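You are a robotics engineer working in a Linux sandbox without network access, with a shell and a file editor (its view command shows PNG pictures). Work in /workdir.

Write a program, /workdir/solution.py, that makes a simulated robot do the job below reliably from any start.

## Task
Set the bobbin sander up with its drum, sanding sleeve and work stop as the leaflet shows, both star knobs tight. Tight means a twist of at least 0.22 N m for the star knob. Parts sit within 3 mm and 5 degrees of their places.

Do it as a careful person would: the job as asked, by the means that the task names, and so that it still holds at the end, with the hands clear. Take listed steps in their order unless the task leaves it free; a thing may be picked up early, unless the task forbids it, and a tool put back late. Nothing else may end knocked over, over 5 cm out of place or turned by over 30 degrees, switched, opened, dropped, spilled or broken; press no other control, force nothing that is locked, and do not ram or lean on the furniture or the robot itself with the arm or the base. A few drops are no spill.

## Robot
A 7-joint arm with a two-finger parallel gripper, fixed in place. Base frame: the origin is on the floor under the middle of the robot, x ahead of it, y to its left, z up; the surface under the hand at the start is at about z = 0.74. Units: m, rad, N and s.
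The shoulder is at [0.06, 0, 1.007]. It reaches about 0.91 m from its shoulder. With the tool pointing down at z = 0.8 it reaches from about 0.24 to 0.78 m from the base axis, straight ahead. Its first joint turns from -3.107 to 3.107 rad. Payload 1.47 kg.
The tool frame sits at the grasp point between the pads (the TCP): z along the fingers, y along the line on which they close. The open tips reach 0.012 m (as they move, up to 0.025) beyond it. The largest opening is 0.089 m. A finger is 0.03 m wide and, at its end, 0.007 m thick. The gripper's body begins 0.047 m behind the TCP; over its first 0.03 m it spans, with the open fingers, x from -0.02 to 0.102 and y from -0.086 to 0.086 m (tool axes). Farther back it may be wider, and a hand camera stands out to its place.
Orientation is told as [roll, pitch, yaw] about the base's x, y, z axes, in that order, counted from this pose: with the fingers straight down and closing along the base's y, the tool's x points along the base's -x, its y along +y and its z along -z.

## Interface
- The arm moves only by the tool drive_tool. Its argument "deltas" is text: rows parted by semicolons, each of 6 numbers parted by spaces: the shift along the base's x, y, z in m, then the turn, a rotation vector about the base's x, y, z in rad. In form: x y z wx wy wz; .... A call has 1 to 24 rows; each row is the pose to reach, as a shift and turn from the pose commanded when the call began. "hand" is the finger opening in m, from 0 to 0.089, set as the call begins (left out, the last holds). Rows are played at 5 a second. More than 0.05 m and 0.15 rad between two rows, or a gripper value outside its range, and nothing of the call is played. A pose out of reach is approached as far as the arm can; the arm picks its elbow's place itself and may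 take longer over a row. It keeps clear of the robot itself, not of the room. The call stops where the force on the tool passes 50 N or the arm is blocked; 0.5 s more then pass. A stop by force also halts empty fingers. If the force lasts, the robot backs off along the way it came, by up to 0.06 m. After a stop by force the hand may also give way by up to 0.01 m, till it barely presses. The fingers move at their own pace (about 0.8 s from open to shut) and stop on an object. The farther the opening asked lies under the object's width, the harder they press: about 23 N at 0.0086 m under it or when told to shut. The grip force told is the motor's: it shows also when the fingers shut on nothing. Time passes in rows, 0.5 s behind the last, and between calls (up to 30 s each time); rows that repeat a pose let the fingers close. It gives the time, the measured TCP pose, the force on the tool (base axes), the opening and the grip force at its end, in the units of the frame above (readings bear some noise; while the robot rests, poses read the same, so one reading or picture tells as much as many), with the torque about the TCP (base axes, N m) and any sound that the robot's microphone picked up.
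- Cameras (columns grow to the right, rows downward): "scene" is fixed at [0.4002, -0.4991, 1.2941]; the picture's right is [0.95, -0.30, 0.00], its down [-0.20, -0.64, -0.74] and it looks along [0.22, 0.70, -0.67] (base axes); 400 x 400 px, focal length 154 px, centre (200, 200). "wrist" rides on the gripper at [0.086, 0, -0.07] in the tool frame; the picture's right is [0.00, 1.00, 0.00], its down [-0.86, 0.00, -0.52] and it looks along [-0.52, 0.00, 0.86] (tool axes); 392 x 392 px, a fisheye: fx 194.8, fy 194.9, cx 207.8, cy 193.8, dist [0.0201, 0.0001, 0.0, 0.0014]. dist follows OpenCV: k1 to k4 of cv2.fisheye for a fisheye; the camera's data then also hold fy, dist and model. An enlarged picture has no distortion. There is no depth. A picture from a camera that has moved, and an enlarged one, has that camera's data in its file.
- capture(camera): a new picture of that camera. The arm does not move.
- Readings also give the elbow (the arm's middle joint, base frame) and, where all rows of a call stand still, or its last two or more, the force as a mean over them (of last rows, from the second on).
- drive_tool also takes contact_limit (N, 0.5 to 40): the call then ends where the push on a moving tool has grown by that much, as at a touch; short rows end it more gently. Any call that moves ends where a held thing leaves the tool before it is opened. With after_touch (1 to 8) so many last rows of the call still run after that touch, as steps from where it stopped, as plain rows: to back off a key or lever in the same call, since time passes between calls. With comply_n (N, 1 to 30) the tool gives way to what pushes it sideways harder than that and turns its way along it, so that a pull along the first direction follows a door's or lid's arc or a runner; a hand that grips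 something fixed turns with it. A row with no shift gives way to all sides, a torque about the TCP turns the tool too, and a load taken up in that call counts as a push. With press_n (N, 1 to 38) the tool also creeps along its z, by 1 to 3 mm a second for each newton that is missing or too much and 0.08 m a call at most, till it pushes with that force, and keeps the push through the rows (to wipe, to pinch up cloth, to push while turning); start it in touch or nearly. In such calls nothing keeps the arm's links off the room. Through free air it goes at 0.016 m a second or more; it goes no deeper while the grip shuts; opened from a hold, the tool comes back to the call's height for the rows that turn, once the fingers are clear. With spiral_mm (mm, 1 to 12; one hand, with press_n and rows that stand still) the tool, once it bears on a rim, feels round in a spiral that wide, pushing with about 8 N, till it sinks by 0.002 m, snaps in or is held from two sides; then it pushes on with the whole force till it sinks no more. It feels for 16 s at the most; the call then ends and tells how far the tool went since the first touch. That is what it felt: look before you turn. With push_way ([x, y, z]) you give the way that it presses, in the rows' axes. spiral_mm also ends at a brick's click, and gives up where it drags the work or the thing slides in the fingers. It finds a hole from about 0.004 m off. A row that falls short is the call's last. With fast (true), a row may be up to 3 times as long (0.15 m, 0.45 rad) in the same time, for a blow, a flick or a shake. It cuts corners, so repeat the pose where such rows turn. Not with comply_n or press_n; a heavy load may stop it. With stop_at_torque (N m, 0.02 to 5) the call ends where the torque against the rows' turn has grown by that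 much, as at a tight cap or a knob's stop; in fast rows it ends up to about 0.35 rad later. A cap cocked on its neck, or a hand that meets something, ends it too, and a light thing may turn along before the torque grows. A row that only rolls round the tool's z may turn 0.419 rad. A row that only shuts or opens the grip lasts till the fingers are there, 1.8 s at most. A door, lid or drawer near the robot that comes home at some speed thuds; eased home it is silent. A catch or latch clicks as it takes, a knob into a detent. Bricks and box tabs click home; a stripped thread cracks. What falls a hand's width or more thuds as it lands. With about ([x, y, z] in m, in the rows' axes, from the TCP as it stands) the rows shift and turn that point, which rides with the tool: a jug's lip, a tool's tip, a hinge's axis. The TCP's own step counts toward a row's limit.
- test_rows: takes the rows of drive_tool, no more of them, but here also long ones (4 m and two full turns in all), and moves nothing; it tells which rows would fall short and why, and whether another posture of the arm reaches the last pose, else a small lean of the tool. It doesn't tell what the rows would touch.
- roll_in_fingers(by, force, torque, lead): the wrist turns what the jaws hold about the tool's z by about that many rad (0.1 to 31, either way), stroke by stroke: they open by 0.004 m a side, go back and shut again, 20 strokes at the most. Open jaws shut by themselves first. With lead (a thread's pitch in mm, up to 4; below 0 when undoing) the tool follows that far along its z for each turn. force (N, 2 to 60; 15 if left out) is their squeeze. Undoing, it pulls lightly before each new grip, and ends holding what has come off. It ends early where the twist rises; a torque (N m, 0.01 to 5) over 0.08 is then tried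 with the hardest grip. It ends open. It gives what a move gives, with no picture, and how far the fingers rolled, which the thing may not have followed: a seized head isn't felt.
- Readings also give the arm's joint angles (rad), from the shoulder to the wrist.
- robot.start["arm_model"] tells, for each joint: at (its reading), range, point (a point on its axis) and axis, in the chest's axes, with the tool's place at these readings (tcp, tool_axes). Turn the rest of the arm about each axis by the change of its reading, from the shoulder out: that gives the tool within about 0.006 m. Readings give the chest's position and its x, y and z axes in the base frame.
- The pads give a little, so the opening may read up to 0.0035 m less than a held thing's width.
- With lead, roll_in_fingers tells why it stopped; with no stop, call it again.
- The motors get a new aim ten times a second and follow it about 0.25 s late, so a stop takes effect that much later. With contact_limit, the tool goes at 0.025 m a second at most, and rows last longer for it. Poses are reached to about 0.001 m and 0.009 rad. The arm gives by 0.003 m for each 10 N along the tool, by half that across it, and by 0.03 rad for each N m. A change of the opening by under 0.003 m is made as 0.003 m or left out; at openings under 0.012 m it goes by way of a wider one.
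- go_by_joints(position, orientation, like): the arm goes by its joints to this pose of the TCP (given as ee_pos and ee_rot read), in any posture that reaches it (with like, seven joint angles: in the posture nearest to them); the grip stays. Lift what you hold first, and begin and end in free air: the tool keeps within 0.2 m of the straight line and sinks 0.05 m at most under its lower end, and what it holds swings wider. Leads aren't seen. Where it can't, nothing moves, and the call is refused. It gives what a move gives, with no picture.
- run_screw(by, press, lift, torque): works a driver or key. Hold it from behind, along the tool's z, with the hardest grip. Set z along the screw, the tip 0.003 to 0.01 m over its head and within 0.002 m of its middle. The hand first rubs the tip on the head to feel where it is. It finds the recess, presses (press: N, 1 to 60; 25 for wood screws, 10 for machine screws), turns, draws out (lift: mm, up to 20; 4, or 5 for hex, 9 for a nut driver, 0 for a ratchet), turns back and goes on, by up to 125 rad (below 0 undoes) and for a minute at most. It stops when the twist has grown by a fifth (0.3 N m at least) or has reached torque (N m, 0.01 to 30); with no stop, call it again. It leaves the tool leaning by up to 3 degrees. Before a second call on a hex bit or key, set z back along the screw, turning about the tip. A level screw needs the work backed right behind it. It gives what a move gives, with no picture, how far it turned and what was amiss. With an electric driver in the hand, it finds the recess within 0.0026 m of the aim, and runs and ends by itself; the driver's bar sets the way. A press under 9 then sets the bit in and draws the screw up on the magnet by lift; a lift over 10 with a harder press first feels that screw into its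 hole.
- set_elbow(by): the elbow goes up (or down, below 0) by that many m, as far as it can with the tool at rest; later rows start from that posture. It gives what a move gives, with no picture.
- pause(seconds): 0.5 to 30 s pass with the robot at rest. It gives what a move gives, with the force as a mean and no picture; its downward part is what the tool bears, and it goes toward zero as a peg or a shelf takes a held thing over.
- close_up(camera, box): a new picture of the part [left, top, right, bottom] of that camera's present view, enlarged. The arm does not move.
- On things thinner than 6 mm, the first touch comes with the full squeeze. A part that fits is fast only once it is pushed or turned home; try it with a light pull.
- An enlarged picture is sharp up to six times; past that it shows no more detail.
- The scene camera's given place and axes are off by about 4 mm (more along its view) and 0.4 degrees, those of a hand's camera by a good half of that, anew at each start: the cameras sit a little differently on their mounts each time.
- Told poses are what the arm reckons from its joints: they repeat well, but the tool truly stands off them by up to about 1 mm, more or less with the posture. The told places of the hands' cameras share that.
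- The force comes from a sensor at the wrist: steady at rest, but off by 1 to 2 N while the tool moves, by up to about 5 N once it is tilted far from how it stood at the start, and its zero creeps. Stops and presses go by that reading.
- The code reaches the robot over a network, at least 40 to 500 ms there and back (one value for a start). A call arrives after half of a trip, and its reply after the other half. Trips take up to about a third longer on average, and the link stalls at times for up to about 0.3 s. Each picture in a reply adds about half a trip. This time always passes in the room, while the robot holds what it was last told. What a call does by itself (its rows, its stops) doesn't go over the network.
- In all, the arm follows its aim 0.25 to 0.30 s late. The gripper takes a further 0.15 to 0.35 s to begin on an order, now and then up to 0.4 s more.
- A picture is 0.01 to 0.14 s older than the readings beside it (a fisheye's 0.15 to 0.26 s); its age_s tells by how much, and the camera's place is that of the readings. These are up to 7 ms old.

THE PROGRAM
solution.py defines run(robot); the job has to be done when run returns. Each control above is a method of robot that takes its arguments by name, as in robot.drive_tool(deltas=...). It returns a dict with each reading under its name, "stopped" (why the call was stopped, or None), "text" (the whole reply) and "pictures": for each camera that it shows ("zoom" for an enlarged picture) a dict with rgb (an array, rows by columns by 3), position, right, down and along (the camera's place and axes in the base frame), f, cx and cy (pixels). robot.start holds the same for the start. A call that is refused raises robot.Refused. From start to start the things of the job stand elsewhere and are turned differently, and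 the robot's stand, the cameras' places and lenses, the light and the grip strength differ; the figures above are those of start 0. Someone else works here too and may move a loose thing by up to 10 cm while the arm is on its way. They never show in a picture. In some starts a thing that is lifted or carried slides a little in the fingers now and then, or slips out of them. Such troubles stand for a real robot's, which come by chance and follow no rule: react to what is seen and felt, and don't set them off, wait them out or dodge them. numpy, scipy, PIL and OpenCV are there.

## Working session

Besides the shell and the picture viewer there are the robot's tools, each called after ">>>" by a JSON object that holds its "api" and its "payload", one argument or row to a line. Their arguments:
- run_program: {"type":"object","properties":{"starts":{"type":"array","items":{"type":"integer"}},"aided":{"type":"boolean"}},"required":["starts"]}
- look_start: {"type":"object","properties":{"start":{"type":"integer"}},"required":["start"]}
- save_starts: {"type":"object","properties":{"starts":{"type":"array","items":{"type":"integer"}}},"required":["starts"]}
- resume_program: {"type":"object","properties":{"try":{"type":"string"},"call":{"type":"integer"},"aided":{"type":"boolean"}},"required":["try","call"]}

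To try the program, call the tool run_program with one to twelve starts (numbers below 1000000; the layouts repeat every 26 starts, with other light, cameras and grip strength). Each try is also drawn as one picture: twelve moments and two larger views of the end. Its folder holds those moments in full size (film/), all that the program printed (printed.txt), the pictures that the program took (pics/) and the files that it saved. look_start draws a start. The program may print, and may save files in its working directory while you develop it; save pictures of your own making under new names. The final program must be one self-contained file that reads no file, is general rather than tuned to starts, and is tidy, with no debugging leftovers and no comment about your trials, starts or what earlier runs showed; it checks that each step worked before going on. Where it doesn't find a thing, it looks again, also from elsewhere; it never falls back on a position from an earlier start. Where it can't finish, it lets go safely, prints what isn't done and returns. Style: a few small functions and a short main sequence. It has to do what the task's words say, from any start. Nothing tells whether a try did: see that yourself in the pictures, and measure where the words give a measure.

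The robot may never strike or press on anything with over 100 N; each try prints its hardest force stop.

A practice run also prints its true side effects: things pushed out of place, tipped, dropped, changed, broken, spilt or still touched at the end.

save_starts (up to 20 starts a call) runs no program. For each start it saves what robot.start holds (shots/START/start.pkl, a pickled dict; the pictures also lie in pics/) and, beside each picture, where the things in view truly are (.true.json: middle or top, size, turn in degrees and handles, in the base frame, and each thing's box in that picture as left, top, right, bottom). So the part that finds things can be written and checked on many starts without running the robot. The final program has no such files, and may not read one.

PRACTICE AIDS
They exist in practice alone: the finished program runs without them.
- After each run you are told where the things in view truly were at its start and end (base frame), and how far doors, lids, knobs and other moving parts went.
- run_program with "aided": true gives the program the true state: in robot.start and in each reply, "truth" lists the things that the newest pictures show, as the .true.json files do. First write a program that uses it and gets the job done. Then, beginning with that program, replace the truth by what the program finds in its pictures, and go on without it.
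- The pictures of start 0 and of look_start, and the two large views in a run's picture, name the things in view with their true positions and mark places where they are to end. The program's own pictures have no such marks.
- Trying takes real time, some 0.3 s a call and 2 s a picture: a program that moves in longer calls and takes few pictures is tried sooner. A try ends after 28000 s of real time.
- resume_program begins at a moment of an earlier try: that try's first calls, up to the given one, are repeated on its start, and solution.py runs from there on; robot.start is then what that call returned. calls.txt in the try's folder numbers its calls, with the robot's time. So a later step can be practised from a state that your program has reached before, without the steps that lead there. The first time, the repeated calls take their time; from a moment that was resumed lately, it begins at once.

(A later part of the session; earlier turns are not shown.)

```bash
cd /workdir; cat dev/a_core.py
```

```text
"""Sets up the bobbin sander in the leaflet's order, guided by the wrist camera and the force sensor.

The arm finds the sander and calibrates itself on the plate's corner screws. Each part is then found by its colour
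and outline, gripped, measured in the fingers, lowered over its post by feel and checked on its seat; the knobs are
screwed down to a set twist. After a mishap the step starts again from a fresh look.
"""
from collections import namedtuple
from contextlib import suppress
from copy import copy
from functools import lru_cache
from itertools import product

import cv2
import numpy as np
from scipy.optimize import least_squares
from scipy.spatial.transform import Rotation

TABLE_Z = 0.74
SHOULDER = np.array([0.06, 0.0, 1.007])
DOWN = np.diag([-1.0, 1.0, -1.0])
UP = np.array([0.0, 0.0, 1.0])
OPEN = 0.089


class Trouble(Exception):
    """A step did not work out."""


# A picture that shows too little can also make the arithmetic on it fail.
MISHAPS = (Trouble, ValueError, IndexError, cv2.error)


# ---------------------------------------------------------------- geometry

def frame(position=(0, 0, 0), turn=(0, 0, 0)):
    """A pose as a 4 x 4 matrix, from a position and a rotation vector or matrix."""
    pose = np.eye(4)
    pose[:3, :3] = turn if np.ndim(turn) == 2 else Rotation.from_rotvec(turn).as_matrix()
    pose[:3, 3] = position
    return pose


def apply(pose, points):
    return np.asarray(points, float) @ pose[:3, :3].T + pose[:3, 3]


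def apply_all(poses, points):
    return np.einsum("kij,nj->kni", poses[:, :3, :3], points) + poses[:, None, :3, 3]


def inverse(pose):
    return np.linalg.inv(pose)


def shifted(pose, shift):
    return frame(shift) @ pose


def raised(pose, height):
    return shifted(pose, height * UP)


def nudged(pose, change):
    """A pose shifted and turned about its own origin by six numbers in the room's axes."""
    return frame(pose[:3, 3] + change[:3], Rotation.from_rotvec(change[3:]).as_matrix() @ pose[:3, :3])


def turn_between(start, goal):
    return Rotation.from_matrix(goal[:3, :3] @ start[:3, :3].T).as_rotvec()


def distance(one, other):
    return np.linalg.norm(one[:3, 3] - other[:3, 3])


def wrap(angle):
    return (angle + np.pi) % (2 * np.pi) - np.pi


def bearing(point):
    return np.arctan2(point[1] - SHOULDER[1], point[0] - SHOULDER[0])


def radius_of(points):
    """How far points lie from the upright axis through the shoulder."""
    return np.linalg.norm((points - SHOULDER)[..., :2], axis=-1)


def hand_pose(position, facing, lean=0.0, roll=0.0):
    """The tool pointing down with its camera on the side `facing`; the fingers lean to that side."""
    return frame(position, Rotation.from_euler("xyz", [roll, lean, facing + np.pi]).as_matrix() @ DOWN)


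def arm_terms(pose):
    """A hand's pose as the arm has it: radius, bearing, height, facing counted from the bearing, lean and roll."""
    roll, lean, yaw = Rotation.from_matrix(pose[:3, :3] @ DOWN).as_euler("xyz")
    angle = bearing(pose[:3, 3])
    return np.array([radius_of(pose[:3, 3]), angle, pose[2, 3], wrap(yaw + np.pi - angle), lean, roll])


def arm_pose(radius, angle, height, facing=0.0, lean=0.0, roll=0.0):
    position = (SHOULDER[0] + radius * np.cos(angle), SHOULDER[1] + radius * np.sin(angle), height)
    return hand_pose(position, angle + facing, lean, roll)


def circle(radius, z=0.0, count=48):
    angles = np.linspace(0, 2 * np.pi, count, endpoint=False)
    return np.c_[radius * np.cos(angles), radius * np.sin(angles), np.full(count, z)]


def grid(*axes):
    return np.stack(np.meshgrid(*axes, indexing="ij"), -1).reshape(-1, len(axes))


def batches(rows, size=256):
    """The rows of a large search a few at a time, which keeps its memory small."""
    return (rows[first:first + size] for first in range(0, len(rows), size))


# ---------------------------------------------------------------- the hand's shape, in tool axes

def tip_reach(width):
    """How far the pads reach beyond the TCP; they swing forward on their links as they close."""
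    return np.sqrt(0.055 ** 2 - (width / 2 - 0.009) ** 2) - 0.03


def hand_boxes(width):
    """The fingers and the gripper's body as boxes, each given by two corners."""
    tip, half = tip_reach(width), width / 2
    finger = np.array([[[-0.016, half, tip - 0.041], [0.016, half + 0.007, tip]],
                       [[-0.009, half + 0.006, tip - 0.05], [0.009, half + 0.014, tip - 0.007]],
                       [[-0.014, half - 0.001, tip - 0.056], [0.014, half + 0.018, tip - 0.038]],
                       [[-0.014, 0.6 * half + 0.002, -0.06], [0.014, half + 0.018, tip - 0.056]],
                       [[-0.007, half, -0.085], [0.007, 0.06 + 0.3 * width, tip - 0.055]]])
    body = [[[-0.025, -0.053, -0.08], [0.025, 0.053, -0.047]], [[-0.036, -0.053, -0.15], [0.036, 0.053, -0.08]]]
    return np.concatenate([finger, np.sort(finger * (1, -1, 1), axis=1), body])


@lru_cache(maxsize=64)
def hand_points(*widths):
    """Points on the hand at these openings, on its camera and on the wrist behind it."""
    extras = [[[-0.053, -0.03, -0.12], [-0.03, 0.03, -0.082]], [[0.075, -0.018, -0.092], [0.108, 0.018, -0.057]],
              [[0.03, -0.012, -0.12], [0.08, 0.012, -0.085]], [[-0.042, -0.042, -0.26], [0.042, 0.042, -0.15]]]
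    boxes = np.unique(np.concatenate([hand_boxes(width) for width in widths] + [extras]), axis=0)
    points = []
    for low, high in boxes:
        spacing = 0.008 if high[2] > -0.1 else 0.02
        block = grid(*(np.linspace(a, b, int((b - a) / spacing) + 2) for a, b in zip(low, high)))
        points.append(block[np.any((block == low) | (block == high), axis=1)])
    return np.concatenate(points)


def joint_motions(model, reading):
    """For each joint, how a small turn of it shifts and turns all that lies beyond it, in the room's axes."""
    link, motions = frame(reading["chest position"]), []
    for point, axis, at, angle in zip(model["point"], model["axis"], model["at"], reading["joint angles"]):
        way = link[:3, :3] @ axis
        motions.append(np.r_[np.cross(apply(link, point), way), way])
        link = link @ frame(point, np.multiply(axis, angle - at)) @ inverse(frame(point))
    return np.array(motions)


def corrected(told, motions, zeros):
    """The true pose for one that the arm reckons from joints whose zeros are off."""
    return frame(*np.split(zeros @ motions, 2)) @ told


def wrist_of(pose, flipped=False):
    """Where the wrist joint lies: behind the flange and off the tool's axis, toward the shoulder unless flipped."""
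    flange = apply(pose, (0, 0, -0.247))
    aside = np.cross(pose[:3, 2], np.cross(SHOULDER - flange, pose[:3, 2]))
    return flange + (-0.076 if flipped else 0.076) * aside / np.linalg.norm(aside)


def arm_points(pose, points):
    """Where these points of the hand lie in the room, along with the underside of the wrist."""
    wrist = wrist_of(pose)
    return np.r_[apply(pose, points), wrist + circle(0.05, -0.035, 16), wrist + circle(0.025, -0.055, 8)]


def reach_margin(pose, flipped=False):
    """By how much the wrist stays short of the arm's full stretch."""
    return 0.6488 - np.linalg.norm(wrist_of(pose, flipped) - SHOULDER)


def body_margin(pose):
    """By how much the wrist stays clear of the robot's own body."""
    return radius_of(wrist_of(pose)) - 0.155


def swing_margin(pose):
    """By how much the tool's axis stays off the posture in which four joints line up and a loaded arm swings."""
    return radius_of(apply(pose, (0, 0, -0.785))) - 0.1


def within_reach(pose):
    """The pose, drawn toward the shoulder if it is out of reach, and away from it if it is too near."""
    outward = (pose[:3, 3] - SHOULDER) * (1, 1, 0)
    while reach_margin(pose) < 0.004:
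        pose = shifted(pose, -0.003 * outward)
    while body_margin(pose) < 0:
        pose = shifted(pose, 0.01 * outward)
    return pose


# ---------------------------------------------------------------- pictures

def lookup(image, pixels):
    """The values of an image at pixel positions of any shape; 0 outside it."""
    count = pixels.size // 2
    flat = np.zeros(((count // 4096 + 1) * 4096, 2), np.float32)
    flat[:count] = pixels.reshape(-1, 2) - 0.5
    values = cv2.remap(image, flat.reshape(-1, 4096, 2), None, cv2.INTER_LINEAR)
    return values.reshape(len(flat), -1)[:count].reshape(pixels.shape[:-1] + image.shape[2:])


class View:
    """A picture of the wrist camera, with the camera's and the hand's poses."""

    def __init__(self, picture, arm):
        self.rgb = picture["rgb"].astype(np.float32)
        axes = np.array([picture["right"], picture["down"], picture["along"]]).T
        self.told = frame(picture["position"], Rotation.from_matrix(axes).as_matrix())
        self.told_hand, self.motions, self.width = arm.told, arm.motions, arm.width
        self.correct(arm.errors)
        self.focal = np.array([picture["f"], picture.get("fy", picture["f"])])
        self.centre = np.array([picture["cx"], picture["cy"]])
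        self.dist = picture["dist"] if picture.get("model") == "fisheye" else None

    def correct(self, errors):
        """Allows for the errors of the joints' seven zeros and of the camera's mount."""
        self.hand = corrected(self.told_hand, self.motions, errors[:7])
        self.pose = corrected(self.told, self.motions, errors[:7]) @ frame(errors[7:10], errors[10:13])

    @property
    def eye(self):
        return self.pose[:3, 3]

    def project(self, points):
        local = (np.asarray(points, float) - self.eye) @ self.pose[:3, :3]
        if self.dist is None:
            return local[..., :2] / np.maximum(local[..., 2:], 1e-4) * self.focal + self.centre
        across = np.hypot(local[..., 0], local[..., 1]) + 1e-12
        angle = np.arctan2(across, local[..., 2])
        bent = angle * np.polyval([*self.dist[::-1], 1], angle ** 2)
        return local[..., :2] * (bent / across)[..., None] * self.focal + self.centre

    def sample(self, image, points):
        return lookup(image, self.project(points))

    def mean_round(self, image, spots, pattern):
        """For each spot, an image's mean on a pattern of points round it."""
        return sum(self.sample(image, spots + offset) for offset in pattern) / len(pattern)

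    def shows(self, points):
        """Which points lie in the picture and clear of the hand's outline."""
        pixels = self.project(points)
        clear = np.all((pixels > 3) & (pixels < len(self.rgb) - 3), axis=-1)
        if self.dist is not None:
            clear &= np.linalg.norm(pixels - self.centre, axis=-1) < 1.05 * self.focal[0]
        eye = apply(inverse(self.hand), self.eye)
        rays = apply(inverse(self.hand), points) - eye + 1e-12
        for low, high in hand_boxes(self.width):
            near, far = (low - 0.001 - eye) / rays, (high + 0.001 - eye) / rays
            clear &= np.maximum(np.minimum(near, far).max(-1), 0) > np.maximum(near, far).min(-1)
        return clear


# ---------------------------------------------------------------- the arm

class Arm:
    """The robot's controls in terms of poses, with the newest readings. While it holds a part, `load` is that part
    and `hold` the hand's pose in the part's frame; `falls` tells which parts slipped out, and where."""

    def __init__(self, robot):
        self.robot = robot
        self.errors = np.zeros(13)
        self.load = self.hold = self.wide = None
        self.asked, self.falls = OPEN, []
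        self.read(robot.start)

    def read(self, reading):
        self.reading, self.width = reading, reading["grip_width"]
        self.told = frame(reading["ee_pos"], Rotation.from_euler("xyz", reading["ee_rot"]).as_matrix() @ DOWN)
        self.motions = joint_motions(self.robot.start["arm_model"], reading)

    @property
    def pose(self):
        return corrected(self.told, self.motions, self.errors[:7])

    @property
    def position(self):
        return self.pose[:3, 3]

    def ask(self, control, **arguments):
        try:
            return getattr(self.robot, control)(**arguments)
        except self.robot.Refused as refusal:
            raise Trouble(f"the robot refused a call: {refusal}")

    def call(self, control, **arguments):
        """Runs a control that gives readings; tells why it was stopped, or None."""
        self.read(self.ask(control, **arguments))
        stopped = self.reading["stopped"]
        if self.load and (self.width < self.asked + 0.0012 or "left the tool" in (stopped or "")):
            part, self.load = self.load, None
            self.falls.append((part, (self.pose @ inverse(self.hold))[:3, 3]))
            raise Trouble(f"the {part.name} slipped out of the fingers")
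        return stopped

    def drive(self, rows, **options):
        text = "; ".join(" ".join(f"{value:.5f}" for value in row) for row in rows)
        return self.call("drive_tool", deltas=text, **options)

    def follow(self, poses, step=0.035, **options):
        """Goes through these poses in straight lines; tells why it stopped short, or None."""
        path, last = [], self.pose
        for pose in poses:
            way = np.r_[pose[:3, 3] - last[:3, 3], turn_between(last, pose)]
            count = int(max(np.linalg.norm(way[:3]) / step, np.linalg.norm(way[3:]) / 0.13)) + 1
            path += [nudged(last, way * (row + 1) / count) for row in range(count)]
            last = pose
        while path:
            here = self.pose
            rows = [np.r_[pose[:3, 3] - here[:3, 3], turn_between(here, pose)] for pose in path[:20]]
            stopped = self.drive(rows, **options)
            if stopped or distance(self.pose, path[len(rows) - 1]) > 0.01:
                return stopped or "it fell short"
            path = path[20:]

    def move(self, goal, **options):
        return self.follow([goal], **options)

    def go_home(self, angle):
        """Goes by the joints to a high pose at this bearing, in the arm's plain posture."""
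        pose = arm_pose(0.42, angle, 1.1, lean=0.35)
        self.call("go_by_joints", position=pose[:3, 3].tolist(), like=[angle, -0.5, 0, 2.2, 0, 1.1, 0],
                  orientation=Rotation.from_matrix(pose[:3, :3] @ DOWN).as_euler("xyz").tolist())

    def set_fingers(self, width):
        self.load, self.asked = None, width
        self.drive([np.zeros(6)] * 6, hand=width)

    def rest(self):
        """Waits until the arm has come to rest."""
        for _ in range(6):
            before = self.pose
            self.call("pause", seconds=0.5)
            if distance(before, self.pose) < 0.00025 and np.linalg.norm(turn_between(before, self.pose)) < 0.0025:
                break

    def look(self):
        self.rest()
        self.wide = View(self.ask("capture", camera="wrist")["pictures"]["wrist"], self)
        return self.wide

    def zoom(self, points):
        """An enlarged picture of what the last look showed around these points."""
        pixels = self.wide.project(points)
        middle, half = (pixels.min(0) + pixels.max(0)) / 2, np.maximum(np.ptp(pixels, axis=0) / 2 + 4, 50)
        box = np.clip(np.r_[middle - half, middle + half], 0, len(self.wide.rgb))
        picture = self.ask("close_up", camera="wrist", box=[int(round(edge)) for edge in box])
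        return View(picture["pictures"]["zoom"], self)
```

```bash
cd /workdir; cat dev/b_sander.py dev/c_parts.py
```

```text
# ---------------------------------------------------------------- colours

def table_colour(view):
    """The usual colour of the table top in this view: the most common one within the arm's reach."""
    radius, angle = grid(np.arange(0.3, 0.75, 0.015), np.arange(-0.7, 1.4, 0.03)).T
    spots = np.c_[SHOULDER[0] + radius * np.cos(angle), radius * np.sin(angle), np.full(len(angle), TABLE_Z)]
    colours = view.sample(view.rgb, spots)
    colours = colours[colours.min(1) > 70]
    tint = np.log(colours[:, ::2] / colours[:, 1:2])
    votes = [np.sum(np.abs(tint - one).max(1) < 0.025) for one in tint[::8]]
    return np.median(colours[np.abs(tint - tint[::8][np.argmax(votes)]).max(1) < 0.035], axis=0)


def ramp(value, off, on):
    return np.clip((value - off) / (on - off), 0, 1)


def colour_map(view, table, colour):
    """How much each pixel looks like this colour, from 0 to 1, judged against the table's colour."""
    logs = np.log(cv2.GaussianBlur(view.rgb, (0, 0), 0.6) / table + 0.03).astype(np.float32)
    light, red, blue = np.exp(logs[..., 1]), logs[..., 0] - logs[..., 1], logs[..., 2] - logs[..., 1]
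    if colour == "green":
        return ramp(red, -0.18, -0.3)
    if colour == "plate":
        return ramp(blue - red, 0.1, 0.18) * ramp(light, 0.25, 0.35) * ramp(red, -0.3, -0.2)
    if colour == "red":
        return ramp(red, 0.4, 0.6) * ramp(blue, -0.14, -0.06)
    if colour == "brown":
        return ramp(red - blue, 0.14, 0.26) * ramp(light, 0.66, 0.52) * ramp(red, 0.7, 0.55)
    if colour == "wood":
        glare = ramp(view.rgb[..., 0], 245, 254)
        return ramp(red - blue + 0.1 * glare, 0.14, 0.26) * ramp(light, 0.22, 0.36) * ramp(red, 0.36, 0.28)
    if colour == "black":
        return ramp(light - 0.8 * np.clip(blue, 0, 0.2), 0.56, 0.42) * ramp(np.abs(red + 0.03), 0.24, 0.16)
    if colour == "steel":
        return ramp(blue - red, -0.02, 0.05) * ramp(light, 0.2, 0.3) * ramp(red, -0.28, -0.18)
    if colour == "paper":
        return ramp(blue - red, 0.05, 0.11) * ramp(light, 0.7, 0.9)
    return ramp(np.abs(blue - red + 0.03), 0.14, 0.1) * ramp(light, 0.5, 0.65) * ramp(np.abs(red), 0.16, 0.1)


def unshaded(view):
    """A view of the tints alone, made stronger; shadows vanish from it."""
    tints, soft = copy(view), cv2.GaussianBlur(view.rgb, (0, 0), 1.0) + 10
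    tints.rgb = 128 + 640 * (soft / soft.mean(2, keepdims=True) - 1)
    return tints


# ---------------------------------------------------------------- the sander
# Its frame lies on the spindle's axis in the top of the plate, x to the back and y toward the stud.

PLATE_HEIGHT = 0.026
PLATE_HALF = np.array([0.11, 0.145])
PLATE = grid(*(np.linspace(-half, half, 9) for half in PLATE_HALF), [0.0])
SCREWS = grid([-0.098, 0.098], [-0.133, 0.133], [0.0])
HOLE_SPACING = 0.076
SPINDLE_TIP = np.array([0.0, 0.0, 0.101])
STUD_TIP = np.array([-HOLE_SPACING / 2, 0.1, 0.037])
PIN_TIP = np.array([HOLE_SPACING / 2, 0.1, 0.016])


def spot_sander(view, table):
    """The rough pose of the sander from its green well and grey plate; None if it is not in view."""
    green, plate = colour_map(view, table, "green"), colour_map(view, table, "plate")
    spots = grid(np.arange(-0.1, 0.9, 0.004), np.arange(-0.6, 0.8, 0.004), [TABLE_Z + PLATE_HEIGHT])
    well = np.r_[circle(0.02, count=8), circle(0.04, count=16)]
    score = view.mean_round(green, spots, well) * view.mean_round(plate, spots, circle(0.055, count=16))
    if score.max() < 0.3:
        return None
    centre = spots[score > 0.9 * score.max()].mean(0)
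    rim = np.r_[grid([-1, 1], np.linspace(-1, 1, 15), [0]), grid(np.linspace(-1, 1, 11), [-1, 1], [0])]

    def match(pose):
        inner, outer = (view.sample(plate, apply(pose, rim * np.r_[PLATE_HALF + gap, 0])).mean()
                        for gap in (-0.005, 0.008))
        return inner - outer

    return max((frame(centre, (bearing(centre) + yaw) * UP) for yaw in np.arange(-1.57, 1.57, 0.015)), key=match)


def find_screws(view, sander, reach=0.006):
    """The corner screws that the view shows near their expected places, as (screw, ray in camera axes)."""
    cell = 0.0004
    steps = np.arange(-17, 18) * cell
    disc = ramp(np.hypot(*np.meshgrid(steps, steps)), 0.0036, 0.0048).astype(np.float32)
    half = 17 + int(reach / cell)
    steps = np.arange(-half, half + 1) * cell
    found = []
    for screw in SCREWS:
        patch = view.sample(view.rgb, apply(sander, screw + grid(steps, steps, [0.0]))).mean(1)
        score = cv2.matchTemplate(patch.reshape(len(steps), -1), disc, cv2.TM_CCOEFF_NORMED)
        i, j = np.unravel_index(score.argmax(), score.shape)
        if score[i, j] > 0.72 and 0 < min(i, j) and max(i, j) < len(score) - 1:
            peak = np.array([i + summit(*score[i - 1:i + 2, j]), j + summit(*score[i, j - 1:j + 2])])
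            spot = apply(sander, screw + np.r_[(peak - len(score) // 2) * cell, 0])
            found.append((screw, apply(inverse(view.pose), spot)))
    return found


def summit(before, peak, after):
    """Where a parabola through three equally spaced values peaks, counted from the middle one."""
    return 0.5 * (before - after) / np.minimum(before - 2 * peak + after, -1e-9)


def screw_misses(camera, sander, screws):
    """By how many millimetres the camera's rays pass the screws."""
    misses = []
    for screw, ray in screws:
        local = apply(inverse(camera) @ sander, screw)
        misses.extend(1000 * np.cross(local, ray / np.linalg.norm(ray)))
    return misses


def calibrate(views, table):
    """Fits the errors of the arm and its camera, and the sander's pose, to the screws in several views; None if too
    few are seen."""
    guesses = [guess for guess in (spot_sander(view, table) for view in views[::2]) if guess is not None]
    rough = max(guesses, key=lambda guess: sum(len(find_screws(view, guess, 0.014)) for view in views))
    usual = np.r_[[0.002] * 7, [0.003] * 3, [0.008] * 3]

    def adopt(x):
        for view in views:
            view.correct(x[:13])
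        return nudged(rough, np.r_[x[13:15], 0, 0, 0, x[15]])

    def misses(x, sightings):
        sander = adopt(x)
        seen = [screw_misses(view.pose, sander, screws) for view, screws in zip(views, sightings)]
        return np.r_[np.concatenate(seen) / 0.3, x[:13] / usual]

    x = np.zeros(16)
    for reach in (0.014, 0.007, 0.004):
        sander = adopt(x)
        sightings = [find_screws(view, sander, reach) for view in views]
        if sum(len(screws) >= 2 for screws in sightings) < 4:
            return None
        x = least_squares(misses, x, x_scale=0.001, loss="soft_l1", args=(sightings,)).x
    return x[:13], adopt(x)


def sander_in(view, sander):
    """The sander's pose as one view has it, which takes out the arm's own errors in this posture."""
    screws = find_screws(view, sander)

    def misses(x):
        return np.r_[np.array(screw_misses(view.pose, nudged(sander, np.r_[x[:3], 0, 0, x[3]]), screws)) / 0.2,
                     x / (0.001, 0.001, 0.0005, 0.004)]

    x = least_squares(misses, np.zeros(4), x_scale=0.001, loss="soft_l1").x
    return nudged(sander, np.r_[x[:3], 0, 0, x[3]])


# ---------------------------------------------------------------- the parts
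# A part's frame lies at its middle, with z up as it is fitted.

class Part:
    """A part's look: convex `pieces` give its outline, and `bores` are its holes, each by its two rims.
    It looks the same after a turn by `period` (0 if it is round); `tilts` are the ways it can lie."""

    def __init__(self, name, count, colour, pieces, bores, period=0, tilts=(0,)):
        self.name, self.count, self.colour, self.pieces, self.bores = name, count, colour, pieces, bores
        self.period, self.tilts = period, tilts
        self.points = np.concatenate(pieces)
        self.half = np.abs(self.points).max(0)
        bulk = np.concatenate([self.points * (x, y, 1) for x, y in product((1, 0.66, 0.33, 0), (1, 0.5))])
        self.bulk = bulk[::len(bulk) // 400 * 2 + 1]


def turned(radius, half, chamfer):
    """The edges of a chamfered cylinder."""
    return np.concatenate([circle(radius - inset, side * (half - chamfer + inset), 72)
                           for inset in (0, chamfer) for side in (-1, 1)])


def bore(radius, half, x=0.0):
    return np.array([circle(radius, side * half) + (x, 0, 0) for side in (-1, 1)])


def star(scale, z):
    """The six-lobed outline of a knob's head."""
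    points = circle(1.0, 0.0, 72)
    radius = 0.0186 + 0.0016 * np.cos(6 * np.arctan2(points[:, 1], points[:, 0]))
    return points * (scale * radius)[:, None] + z * UP


def oblong(half_x, half_y, z):
    corners = np.array([[-1, -1], [1, -1], [1, 1], [-1, 1]]) * (half_x, half_y)
    return np.c_[corners, np.full(4, z)]


WASHER = Part("washer", 2, "steel", [turned(0.0266, 0.003, 0.0004)], [bore(0.0068, 0.0026)])
RING = Part("throat ring", 1, "red", [turned(0.0458, 0.004, 0.0008)], [bore(0.029, 0.0032)])
SUNK_RING = Part("throat ring", 1, "red", [circle(0.0467, 0.004)], RING.bores)
DRUM = Part("rubber drum", 1, "black", [turned(0.024, 0.045, 0.0015)], [bore(0.007, 0.0438)], 0, (0, np.pi / 2))
SLEEVE = Part("sanding sleeve", 1, "brown", [turned(0.027, 0.0448, 0.0)], [bore(0.025, 0.0448)], 0, (0, np.pi / 2))
KNOB = Part("star knob", 2, "black",
            [np.r_[star(0.91, 0.0135), star(1, 0.011), star(1, 0.002), star(0.88, -0.001)],
             np.r_[circle(0.0105, -0.0135), circle(0.0105, -0.001)]], [], np.pi / 3,
            (0, 0.92, 1.1, np.pi / 2, np.pi))
STOP = Part("work stop", 1, "wood", [np.r_[oblong(0.07, 0.019, -0.011), oblong(0.07, 0.019, 0.011)]],
            [bore(0.0045, 0.011, side * HOLE_SPACING / 2) for side in (-1, 1)], np.pi, (0, np.pi / 2))


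# ---------------------------------------------------------------- fitting a part to a picture

def along_polygon(view, pose, corners, spacing):
    """Points about `spacing` pixels apart on a closed polygon, and its outward normals in the picture."""
    closed = np.r_[corners, corners[:1]]
    run = np.r_[0, np.cumsum(np.linalg.norm(np.diff(view.project(apply(pose, closed)), axis=0), axis=1))]
    marks = np.linspace(0, run[-1], int(np.clip(run[-1] / spacing, 8, 160)), endpoint=False)
    points, ahead = (np.stack([np.interp(at, run, axis) for axis in closed.T], 1) for at in (marks, marks + 0.2))
    way = view.project(apply(pose, ahead)) - view.project(apply(pose, points))
    return points, np.c_[way[:, 1], -way[:, 0]] / (np.linalg.norm(way, axis=1, keepdims=True) + 1e-12)


def depth_in(view, pose, shape, points):
    """How many pixels these points lie within the outline of a convex shape, both in a part's frame."""
    outline = cv2.convexHull(view.project(apply(pose, shape)).astype(np.float32))
    return np.array([cv2.pointPolygonTest(outline, tuple(pixel), True) for pixel in view.project(apply(pose, points))])


def contour(view, part, pose):
    """The edges that a part in this pose would show: points in its frame, and normals in the picture."""
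    spacing = 2 if view.dist is not None else 4
    curves = []
    for piece in part.pieces:
        order = cv2.convexHull(view.project(apply(pose, piece)).astype(np.float32), returnPoints=False)[:, 0]
        points, normals = along_polygon(view, pose, piece[order], spacing)
        free = np.all([(depth_in(view, pose, other, points) < -1) | (other is piece) for other in part.pieces], axis=0)
        curves.append((points[free], normals[free]))
    for rims in part.bores:
        near, far = rims if apply(inverse(pose), view.eye)[2] < 0 else rims[::-1]
        edges = [along_polygon(view, pose, rim, spacing) for rim in (near, far)]
        through = [depth_in(view, pose, other, points) > 0 for other, (points, _) in zip((far, near), edges)]
        if np.concatenate(through).mean() > 0.3:
            curves += [(points[free], normals[free]) for (points, normals), free in zip(edges, through)]
        elif apply(inverse(pose), view.eye)[2] / near[0, 2] > 1.5:
            curves.append(edges[0])
    points, normals = (np.concatenate(column) for column in zip(*curves))
    keep = view.shows(apply(pose, points))
    return points[keep], normals[keep]


def edge_strength(image, pixels, normals, stride):
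    """The colour change across each point, relative to the brightness there."""
    outer, inner = (lookup(image, pixels + side * stride * normals) for side in (1, -1))
    return np.linalg.norm(outer - inner, axis=-1) / (np.linalg.norm(outer + inner, axis=-1) / 2 + 60)


def nearest_edges(image, pixels, normals, reach):
    """How far along each normal the clearest nearby edge lies, in pixels, and how clear it is from 0 to 1."""
    offsets = np.arange(-reach - 0.5, reach + 0.6, 0.5)
    line = pixels[:, None] + normals[:, None] * offsets[:, None]
    slope = np.linalg.norm(lookup(image, line + normals[:, None]) - lookup(image, line - normals[:, None]), axis=-1)
    peaks = (slope[:, 1:-1] >= slope[:, :-2]) & (slope[:, 1:-1] > slope[:, 2:])
    merit = np.sqrt(slope[:, 1:-1]) * peaks * np.exp(-0.5 * (offsets[1:-1] / reach) ** 2)
    best, row = merit.argmax(1) + 1, np.arange(len(pixels))
    offset = offsets[best] + 0.5 * np.clip(summit(*(slope[row, best + k] for k in (-1, 0, 1))), -1, 1)
    clear = ramp(edge_strength(image, pixels + normals * offset[:, None], normals, 1.5), 0.03, 0.12)
    return offset, clear * peaks.any(1)


def best_match(view, part, poses):
    """Of several nearby poses, the one whose contour lies best on the picture's edges."""
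    points, normals = contour(view, part, poses[len(poses) // 2])
    if len(points) < 10:
        return poses[len(poses) // 2]
    stride = 1.2 if view.dist is not None else 2.5
    image = cv2.GaussianBlur(view.rgb, (0, 0), 0.6 * stride)
    scores = [np.tanh(edge_strength(image, view.project(apply_all(some, points)), normals, stride) / 0.2).mean(1)
              for some in batches(poses)]
    return poses[np.concatenate(scores).argmax()]


def refine(view, part, pose, doubt, anchor=None):
    """Fits a pose to the picture's edges. `doubt` tells how far it may be from `anchor`: three shifts and three
    turns in the room's axes. Gives the pose and the share of its contour that lies on edges."""
    anchor = pose if anchor is None else anchor
    image = cv2.GaussianBlur(view.rgb, (0, 0), 0.8)
    for reach in (3, 2, 2, 1.5) if view.dist is not None else (8, 6, 4, 3, 2):
        points, normals = contour(view, part, pose)
        if len(points) < 10:
            return pose, 0.0
        pixels = view.project(apply(pose, points))
        offset, clear = nearest_edges(image, pixels, normals, reach)
        slopes = np.stack([np.sum((view.project(apply(nudged(pose, 1e-5 * axis), points)) - pixels) * normals, 1)
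                           for axis in np.eye(6)], 1) / 1e-5
        strayed = np.r_[pose[:3, 3] - anchor[:3, 3], turn_between(anchor, pose)]
        change = np.zeros(6)
        for _ in range(4):
            weight = 0.3 * clear / (1 + ((offset - slopes @ change) / (0.3 * reach)) ** 2)
            change = np.linalg.solve(slopes.T @ (slopes * weight[:, None]) + np.diag(np.power(doubt, -2.0)),
                                     slopes.T @ (weight * offset) - strayed / np.square(doubt))
        pose = nudged(pose, change)
    return pose, float(np.mean(clear * (np.abs(offset - slopes @ change) < 0.6 * reach)))
```

```bash
cd /workdir; cat dev/d_bench.py dev/e_moves.py; cat dev/build.sh; cat dev/ex14.py
```

```text
# ---------------------------------------------------------------- finding things on the bench

CELL = 0.002
MAP_CORNER = np.array([-0.2, -0.7])
MAP_SHAPE = (850, 700)
SPOTS = grid(*(low + np.arange(0, count, 2) * CELL for low, count in zip(MAP_CORNER, MAP_SHAPE[::-1])), [TABLE_Z])
RACK_HEIGHT = 0.022
BOARD = ([oblong(0.078, 0.0875, 0.012)] + [circle(0.012) + (x, -0.0545, RACK_HEIGHT) for x in (-0.044, 0.044)]
         + [oblong(0.004, 0.042, RACK_HEIGHT) + (x, 0.042, 0) for x in (-0.024, 0.024)])
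LEAFLET_SLOPE = np.array([0.186, 0.0, 0.265])
LEAFLET_HALF = np.array([0.0, 0.21, 0.0])
LOOSE = (RING, STOP, SLEEVE, DRUM, KNOB, WASHER)

Thing = namedtuple("Thing", "part pose")


def cells(points):
    """Where points lie on the maps of the bench, as pixel positions."""
    return (np.asarray(points)[..., :2] - MAP_CORNER) / CELL + 0.5


def heights_at(heights, points):
    column, row = np.clip(cells(points).astype(int), 0, np.array(MAP_SHAPE[::-1]) - 1).T
    return heights[row, column]


def paint(image, pixels, value):
    """Fills the convex outline of some pixel positions."""
    outline = cv2.convexHull(np.clip(pixels - 0.5, -5000, 5000).astype(np.float32))
    cv2.fillConvexPoly(image, np.round(outline).astype(np.int32), float(value))


def table_top(views, table):
    """A map of the table top: the outline of the largest stretch of its colour."""
    seen = np.max([view.sample(colour_map(view, table, "table"), SPOTS) * view.shows(SPOTS) for view in views], 0)
    seen = cv2.erode((seen > 0.5).astype(np.uint8).reshape(-1, MAP_SHAPE[0] // 2), np.ones((5, 5), np.uint8))
    labels = cv2.connectedComponents(seen)[1].ravel()
    top = np.zeros(MAP_SHAPE, np.float32)
    paint(top, cells(SPOTS[labels == np.bincount(labels)[1:].argmax() + 1]), 1)
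    return top


def leaflet_face(heights, sides):
    """Points on the leaflet, by shares of its slope and of its half width."""
    return grid(heights, sides) @ [LEAFLET_SLOPE, LEAFLET_HALF]


def find_leaflet(views, table, sander):
    """The pose of the middle of the leaflet's lower edge, which stands somewhere behind the sander."""
    heights, sides = np.linspace(0.04, 0.7, 10), np.linspace(-0.95, 0.95, 15)
    inner = np.r_[leaflet_face([0.03], sides), leaflet_face(heights, [-0.96, 0.96]), leaflet_face([0.2, 0.5], sides)]
    outer = np.r_[leaflet_face([-0.03, -0.1], sides), leaflet_face(heights, [-1.06, 1.06])]
    papers = [colour_map(view, table, "paper") for view in views]
    for view, paper in zip(views, papers):
        paint(paper, view.project(apply(sander, PLATE)), 0)
    best = np.array([0.2, 0.0, 0.0])
    for spans in ((0.1, 0.2, 0.5), (0.02, 0.04, 0.1), (0.005, 0.01, 0.02)):
        tries = best + grid(*(np.linspace(-span, span, 13) for span in spans))
        poses = np.array([sander @ frame((x, y, -PLATE_HEIGHT), yaw * UP) for x, y, yaw in tries])
        score = sum(sign * view.sample(paper, apply_all(poses, points)).sum(1)
                    for view, paper in zip(views, papers) for sign, points in ((1, inner), (-1, outer)))
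        best = tries[score.argmax()]
    return poses[score.argmax()]


def find_board(things):
    """The pose of the parts board, if the ring and the washers are seen at their places on it; else None."""
    rings, washers = ([pose[:2, 3] for part, pose in things if part is kind] for kind in (RING, WASHER))
    if len(rings) + len(washers) < 3:
        return None
    way = rings[0] - np.mean(washers, axis=0)
    if abs(np.hypot(*way) - 0.0975) > 0.008 or abs(np.hypot(*np.subtract(*washers)) - 0.088) > 0.008:
        return None
    return frame((*(rings[0] - 0.44 * way), TABLE_Z), np.arctan2(-way[0], way[1]) * UP)


def rest_turns(part, tilt):
    """The ways in which a part can be turned when it rests on a level surface at this tilt. A knob that is tilted
    by less than a radian rests on one lobe, else on two."""
    span = part.period if tilt in (0, np.pi) else 2 * np.pi if part is KNOB else np.pi
    return [Rotation.from_euler("zyz", [part.period / 2 if tilt > 1 else 0, tilt, yaw]).as_matrix()
            for yaw in np.arange(0, max(span - 0.01, 0.01), 0.1 if part is STOP else 0.2)]


def on_plate(points):
    """Which of these middles of flat parts lie as high as on the sander's plate."""
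    return points[..., 2] > TABLE_Z + PLATE_HEIGHT + 0.002


def outline_score(view, likeness, corners, camouflaged):
    """For each set of corners: the share of its outline that lies on an edge with the part's colour inside and
    another outside; the latter counts less where it is camouflaged, as steel is on the plate."""
    outmost = (view.project(corners) @ circle(1, count=16)[:, :2].T).argmax(1)
    starts = np.take_along_axis(corners, outmost[..., None], 1)
    marks = view.project(np.linspace(starts, np.roll(starts, -1, 1), 7, axis=2)[:, :, 1::2])
    sides = marks[:, :, -1] - marks[:, :, 0]
    lengths = np.linalg.norm(sides, axis=-1) + 1e-9
    stride = np.maximum(1.5, 0.003 * view.focal[0] / np.linalg.norm(corners[:, 0] - view.eye, axis=1))
    normals = (sides[..., ::-1] * (1, -1) / lengths[..., None] * stride[:, None, None])[:, :, None]
    merit = lookup(likeness, marks - normals) * np.tanh(edge_strength(view.rgb, marks, normals, 1) / 0.12)
    merit *= 1 - lookup(likeness, marks + normals) * np.where(camouflaged, 0.25, 0.4)[:, None, None]
    return np.average(merit.mean(2), axis=1, weights=lengths)


def in_sight(view, points, slant=1.2):
    """Which points a wide view shows near and steeply enough for finding a part there."""
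    rays = points - view.eye
    return view.shows(points) & (np.hypot(rays[..., 0], rays[..., 1]) < -slant * rays[..., 2])


def along_sight(view, pose, heights):
    """The poses at these heights on one line of sight with this one; right over it if that line is nearly level."""
    ray = pose[:3, 3] - view.eye
    ray = ray if -ray[2] > 0.3 * np.linalg.norm(ray) else UP
    return np.array([shifted(pose, ray * (height - pose[2, 3]) / ray[2]) for height in heights])


def best_rest(view, likeness, part, tilt, supports):
    """The pose of a part resting at this tilt that suits the picture best, and its score."""
    blobs = np.zeros(likeness.shape, np.uint8)
    outlines = cv2.findContours((likeness > 0.4).astype(np.uint8), cv2.RETR_EXTERNAL, cv2.CHAIN_APPROX_SIMPLE)[0]
    for outline in outlines:
        cv2.fillPoly(blobs, [cv2.convexHull(outline) if part is RING else outline], 1)
    corners, turns = part.points[::max(1, len(part.points) // 50)], rest_turns(part, tilt)
    middles = supports - (part.points @ turns[0][2]).min() * UP
    middles = middles[view.sample(blobs, middles) > 0]
    middles = middles[in_sight(view, middles, 1.0 if tilt else 1.2)]
    best, found = 0.0, None
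    for turn in turns:
        for spots in batches(middles[view.mean_round(blobs, middles, 0.5 * corners[::3] @ turn.T) > 0.8]):
            camouflaged = on_plate(spots) & (part is WASHER)
            scores = outline_score(view, likeness, spots[:, None] + corners @ turn.T, camouflaged)
            if scores.max() > best:
                best, found = scores.max(), frame(spots[scores.argmax()], turn)
    return found, best


def resting_doubt(part, pose, height):
    """How unsure the pose of a resting part is: it may shift and turn on its surface."""
    return np.array([0.004, 0.004, height, 0.003, 0.003, 0.15 if part.period or abs(pose[2, 2]) < 0.95 else 1e-4])


def settle(view, part, pose):
    """Fits a resting part to a picture; a flat one may also lie on pegs or rails."""
    racked = part in (WASHER, RING) and not (view.dist is not None and on_plate(pose[:3, 3]))
    doubt = resting_doubt(part, pose, 0.004 if racked else 0.0005)
    if racked and view.dist is not None:
        pose = refine(view, part, pose, doubt)[0]
        pose = best_match(view, part, along_sight(view, pose, TABLE_Z + np.arange(0.003, 0.034, 0.002)))
    if part is KNOB:
        pose = refine(view, part, pose, doubt)[0]
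        fits = [refine(view, part, pose @ frame(turn=yaw * UP), doubt) for yaw in (-0.35, 0, 0.35)]
        return max(fits, key=lambda fit: fit[1])
    return refine(view, part, pose, doubt)


def likeliest(view, likeness, part, supports):
    """The likeliest pose of a part on one of these spots, standing rather than lying, and whether it is sure."""
    best, found, sure = 0.0, None, False
    for tilt in part.tilts:
        handicap = 0.1 if tilt else 0
        pose, score = best_rest(view, likeness, part, tilt, supports) if best < 1.75 else (None, 0)
        if score >= 0.5:
            pose, quality = settle(view, part, pose)
            L("    spot", part.name, pose[:3, 3], round(pose[2, 2], 2), round(score, 2), round(quality, 2))  #D
            if score + quality - handicap > best:
                best, found = score + quality - handicap, pose
                sure = bool(quality > 0.45 and score + quality > (1.4 if part is KNOB else 1.15))
    return found, sure


def leaning(views, part, pose, lifts=(0,)):
    """The best fit to these pictures of a part that leans on something, and may lie higher by one of `lifts`."""
    fits = []
    for guess, turn in product(along_sight(views[0], pose, pose[2, 3] + np.array(lifts)),
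                               np.r_[[(0, 0, 0)], circle(0.25, count=8)]):
        fit = nudged(guess, np.r_[0, 0, 0, turn]), 0
        for view in views:
            fit = refine(view, part, fit[0], np.array([0.008, 0.008, 0.008, 0.15, 0.15, 0.15]))
        fits.append(fit)
    return max(fits, key=lambda fit: fit[1])


def by_outline(view, part, ground, spot):
    """The likeliest pose of a flat, round part that lies or leans near a spot, whatever its colour."""
    steps, fits = np.linspace(-0.04, 0.04, 33), []
    for turn in np.r_[[(0, 0, 0)], circle(0.28, count=8), circle(0.56, count=16)]:
        tilted = frame(turn=turn)
        foot = min(apply(tilted, part.points), key=lambda point: point[2])
        feet = spot + foot + grid(steps, steps, [0])
        feet[:, 2] = heights_at(ground, feet)
        pose = best_match(view, part, np.array([shifted(tilted, one - foot) for one in feet]))
        fits.append(refine(view, part, pose, np.array([0.004, 0.004, 0.002, 0.1, 0.1, 0.1])))
    return max(fits, key=lambda fit: fit[1])[0]


class Bench:
    """What is known about the table and all that stands on it."""

    def __init__(self, table, sander, views):
        self.table, self.sander = table, sander
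        self.top = table_top(views, table)
        self.leaflet = find_leaflet(views, table, sander)
        self.board = None
        self.loose, self.fitted, self.failed_grips = [], [], []

    def ground(self, part):
        """A map of the heights of all that a part may have come to rest on."""
        return self.relief([thing for thing in self.loose + self.fitted if thing.part is STOP and part is not STOP])

    def supports(self, part):
        """The spots on which a part may rest: on the plate, on the table, on a flat thing or, if it is flat itself,
        on the rack of the parts board."""
        spots = SPOTS[lookup(self.top, cells(SPOTS)) > 0]
        under_plate = np.all(np.abs(apply(inverse(self.sander), spots)[:, :2]) < PLATE_HALF, axis=1)
        floor = spots + np.outer(under_plate, PLATE_HEIGHT * UP)
        if part in (WASHER, RING):
            return np.r_[floor, spots[~under_plate] + RACK_HEIGHT * UP]
        steps = heights_at(self.ground(part), spots) - floor[:, 2]
        return np.r_[floor, (floor + np.outer(steps, UP))[(steps > 0.01) & (steps < 0.024)]]

    def spot(self, view):
        """The loose parts that a wide view shows for sure, and those that it may show."""
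        free = np.ones(view.rgb.shape[:2], np.float32)
        for side in np.arange(-1, 1, 0.1):
            paint(free, view.project(apply(self.leaflet, leaflet_face(np.linspace(0.03, 1, 9), [side, side + 0.1]))), 0)
        found, guessed = [], []
        for part in LOOSE:
            likeness, supports = colour_map(view, self.table, part.colour), self.supports(part)
            for other, pose in self.fitted:
                if RING not in (part, other):
                    paint(likeness, view.project(apply(pose, other.points)), 0)
            if part is STOP and self.board is not None:
                paint(likeness, view.project(apply(self.board, BOARD[0])), 0)
            missing, doubtful = self.left(part), 0
            while missing and doubtful < (3 if part is WASHER else 2):
                pose, sure = likeliest(view, likeness * free, part, supports)
                if pose is None:
                    break
                paint(free if sure else likeness, view.project(apply(pose, part.points)), 0)
                (found if sure else guessed).append(Thing(part, pose))
                missing, doubtful = missing - sure, doubtful + (not sure)
        return found, guessed

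    def update(self, view, seen):
        """Takes in what was seen in a wide view; what it does not show is remembered."""
        board = find_board(seen)
        self.board = self.board if board is None else board
        unseen = [old for old in self.loose
                  if not any(new.part is old.part and distance(new.pose, old.pose) < 0.04 for new in seen)]
        known = seen + sorted(unseen, key=lambda thing: in_sight(view, thing.pose[:3, 3]))
        self.loose = [thing for part in LOOSE for thing in [one for one in known if one.part is part][:self.left(part)]]

    def left(self, part):
        return part.count - sum(thing.part is part for thing in self.fitted)

    def known(self, part):
        return [thing for thing in self.loose if thing.part is part]

    def forget(self, thing):
        self.loose = [other for other in self.loose if other.part is not thing.part
                      or distance(other.pose, thing.pose) > 0.03]

    def others(self, thing):
        """All parts but this one."""
        return [other for other in self.loose + self.fitted if distance(other.pose, thing.pose) > 0.015]

    def clearance(self, things, floor=TABLE_Z):
        """A map of how far each spot of the surface at this height lies from its edge and from all that is on it."""
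        bare = (np.abs(self.relief(things) - floor) < 0.002) & (self.top > 0)
        return CELL * cv2.distanceTransform(bare.astype(np.uint8), cv2.DIST_L2, 5)

    def relief(self, things):
        """A map of heights: the table, the sander, the leaflet, the parts board and these things."""
        posts = [circle(radius) + tip for radius, tip in ((0.0065, SPINDLE_TIP), (0.004, STUD_TIP), (0.004, PIN_TIP))]
        shapes = [apply(self.sander, points) for points in [PLATE] + posts]
        shapes += [apply(self.leaflet, leaflet_face([low, low + 0.05], [-1.04, 1.04])) for low in np.arange(0, 1, 0.05)]
        shapes += [apply(self.board, points) for points in BOARD if self.board is not None]
        shapes += [apply(pose, part.points) for part, pose in things]
        heights = np.full(MAP_SHAPE, TABLE_Z, np.float32)
        for points in sorted(shapes, key=lambda points: points[:, 2].max()):
            paint(heights, cells(points), points[:, 2].max())
        return heights


# ---------------------------------------------------------------- keeping clear

FREE_HEIGHT = TABLE_Z + 0.105
CARRY_GAP = 0.02


def widened(heights, gap):
    """A map of heights with all that stands on the table made wider by `gap`."""
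    size = 2 * round(gap / CELL) + 1
    return cv2.dilate(heights, cv2.getStructuringElement(cv2.MORPH_ELLIPSE, (size, size)))


def headroom(heights, points):
    """How far the lowest of these points lies above a map of heights."""
    return (points[:, 2] - heights_at(heights, points)).min()


class Room:
    """Judges poses of the hand by the arm's reach and by the room that they leave to what stands above `floor`."""

    def __init__(self, heights, floor=TABLE_Z):
        self.heights, self.tight = heights, widened(heights, 0.002)
        self.layers = [widened(heights, gap) + gap * (widened(heights, gap) > floor + 0.003)
                       for gap in (0.006, 0.012, 0.02)]

    def strain(self, pose, points):
        """0 for an easy pose, more for an awkward one, and infinite for one that cannot be taken."""
        outer, inner = reach_margin(pose), body_margin(pose)
        if min(outer, inner) < 0.004 or pose[2, 2] > -0.55:
            return np.inf
        facing, points = arm_terms(pose)[3], arm_points(pose, points)
        if abs(facing) > 2.6 or headroom(self.tight, points) < 0.0005:
            return np.inf
        cramped = sum(cost for cost, layer in zip((2, 1, 0.3), self.layers) if headroom(layer, points) < 0)
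        return cramped + 0.2 * facing ** 2 + ramp(outer, 0.02, 0.004) + ramp(inner, 0.075, 0.004)

    def best(self, choices):
        """Of (cost, pose, points, anything more), the one of least cost and strain; None if none can be taken."""
        best, least = None, np.inf
        for choice in sorted(choices, key=lambda choice: choice[0]):
            if choice[0] >= least:
                break
            total = choice[0] + self.strain(*choice[1:3])
            if total < least:
                best, least = choice, total
        return best


def route(start, goal, points, heights, loaded):
    """Poses that lead round the arm's base from start to goal, with the points above the map of heights.
    A `loaded` hand rises no earlier than it has to, and leans less where the arm would swing."""
    first, last = arm_terms(start), arm_terms(goal)
    count = int(np.linalg.norm((last - first) / (0.018, 0.018 / max(first[0], last[0]), 0.1, 0.1, 0.1, 0.1))) + 2
    routes = []
    for bow in (0, 0.04, 0.08, 0.12) if count > 8 else (0,):
        terms = np.linspace(first, last, count)
        terms[:, 0] -= np.clip(terms[:, 0] - 0.38, 0, bow * np.sqrt(np.abs(np.sin(np.linspace(0, np.pi, count)))))
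        if loaded:
            terms[1:-1, 2] = min(first[2], last[2])
            for term in terms[1:]:
                while swing_margin(arm_pose(*term)) < 0:
                    term[4] -= 0.02
        needed = np.pad([term[2] - headroom(heights, arm_points(arm_pose(*term), points)) for term in terms], 1)
        terms[:, 2] = np.max([terms[:, 2], needed[:-2], needed[1:-1], needed[2:]], axis=0)
        cost = terms[:, 2].mean() + 0.15 * bow
        routes.append((cost, [within_reach(arm_pose(*term)) for term in terms]))
    return min(routes, key=lambda choice: choice[0])[1]


def fly(arm, heights, goal):
    """Lifts and opens the empty hand and takes it to a pose, above the height of all loose parts, since they may
    have been moved. Tells why it stopped short, or None."""
    poses = route(arm.pose, goal, hand_points(arm.width, OPEN), np.maximum(heights, FREE_HEIGHT), False)
    stopped = arm.width < OPEN - 0.003 and arm.move(poses[0])
    return stopped or arm.follow(poses + [goal], hand=OPEN)


def travel(arm, bench, goal):
    """Takes the hand to a pose in free air. A held part is carried slowly and low, so that it can't fall far, but
    with room to slide. An empty hand goes by way of the home pose if the joints have wound up or it stops short."""
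    heights = widened(bench.relief(bench.loose + bench.fitted), 0.016) + (CARRY_GAP if arm.load else 0.012)
    if arm.load:
        points = np.r_[hand_points(arm.width), apply(inverse(arm.hold), arm.load.bulk)]
        stopped = arm.follow(route(arm.pose, goal, points, heights, True) + [goal], contact_limit=10)
    else:
        stopped = max(abs(arm.reading["joint angles"][joint]) for joint in (2, 4)) > 1.1 or fly(arm, heights, goal)
        if stopped:
            fly(arm, heights, arm_pose(0.45, bearing(arm.position), 1.1, lean=0.7))
            with suppress(Trouble):
                if arm.position[2] > 1.0:
                    arm.go_home(bearing(arm.position))
            stopped = fly(arm, heights, goal)
    if stopped:
        raise Trouble(f"the arm stopped on its way: {stopped}")
#!/bin/bash
# build.sh [final] : joins the pieces into solution.py
cd /workdir/dev
if [ "$1" = final ]; then cat [a-y]_*.py z_main.py | grep -v '  #D$' | python3 -c "
import re,sys
s=sys.stdin.read()
s=re.sub(r'\n+(# -{20})',r'\n\n\n\1',s); s=re.sub(r'\n{4,}','\n\n\n',s)
sys.stdout.write(s.rstrip()+'\n')" > ../solution.py
else cat [a-y]_*.py dbg.py ${1:-z_main.py} > ../solution.py; fi
python3 -m py_compile ../solution.py && wc -l ../solution.py
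# practice only: lets go of parts at a random point of their carry, to exercise the recovery
exec(open('/workdir/dev/params.txt').read(),globals())
_put_on=put_on; _dropped=set(); _rng=[None]
def put_on(arm,bench,step):
    choice = step.release(bench, step.room(bench, bench.loose + bench.fitted), arm.hold)
    if choice is not None and step.name not in _dropped:
        _dropped.add(step.name)
        if _rng[0].random()<CHANCE and STEPS.index(step) in WHICH:
            goal=within_reach(raised(bench.sander @ choice[3] @ arm.hold, step.entry + CARRY_GAP))
            heights = widened(bench.relief(bench.loose + bench.fitted), 0.016) + CARRY_GAP
            points = np.r_[hand_points(arm.width), apply(inverse(arm.hold), arm.load.bulk)]
            poses=route(arm.pose, goal, points, heights, True) + [goal]
            run_=np.cumsum([distance(a,b) for a,b in zip([arm.pose]+poses,poses)])
            k=int(np.searchsorted(run_,min(1,_rng[0].random()*SPAN)*run_[-1]))
            arm.follow(poses[:k+1],contact_limit=10)
            if k>=len(poses)-1: arm.move(shifted(arm.pose,np.r_[_rng[0].normal(0,0.003,2),-0.012]),contact_limit=4)
            L('    DROP',step.name,'at',(arm.pose@inverse(arm.hold))[:3,3],'of',k,len(poses))
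            arm.falls.append((arm.load,(arm.pose@inverse(arm.hold))[:3,3]))
            arm.set_fingers(min(arm.width+0.008,OPEN))
            raise Trouble(f'the {step.name} was let go in practice')
    _put_on(arm,bench,step)
def run(robot):
    _rng[0]=np.random.default_rng(SEED+int(abs(robot.start['ee_pos'][0]*1e4+robot.start['ee_pos'][1]*1e7)))
    robot = Spy(robot)
    arm, remaining = Arm(robot), list(STEPS)
    try:
        bench = survey(arm)
        keep(arm, bench)
        while remaining:
            L("STEP", remaining[0].name)
            fit(arm, bench, remaining[0])
            keep(arm, bench)
            remaining.pop(0)
        print("The sander is set up.")
    except MISHAPS as trouble:
        print(f"Stopped, as {trouble}. Not done:", ", ".join(step.name for step in remaining))
    with suppress(Trouble):
        arm.move(within_reach(raised(arm.pose, max(0, 1.02 - arm.position[2]))))
```

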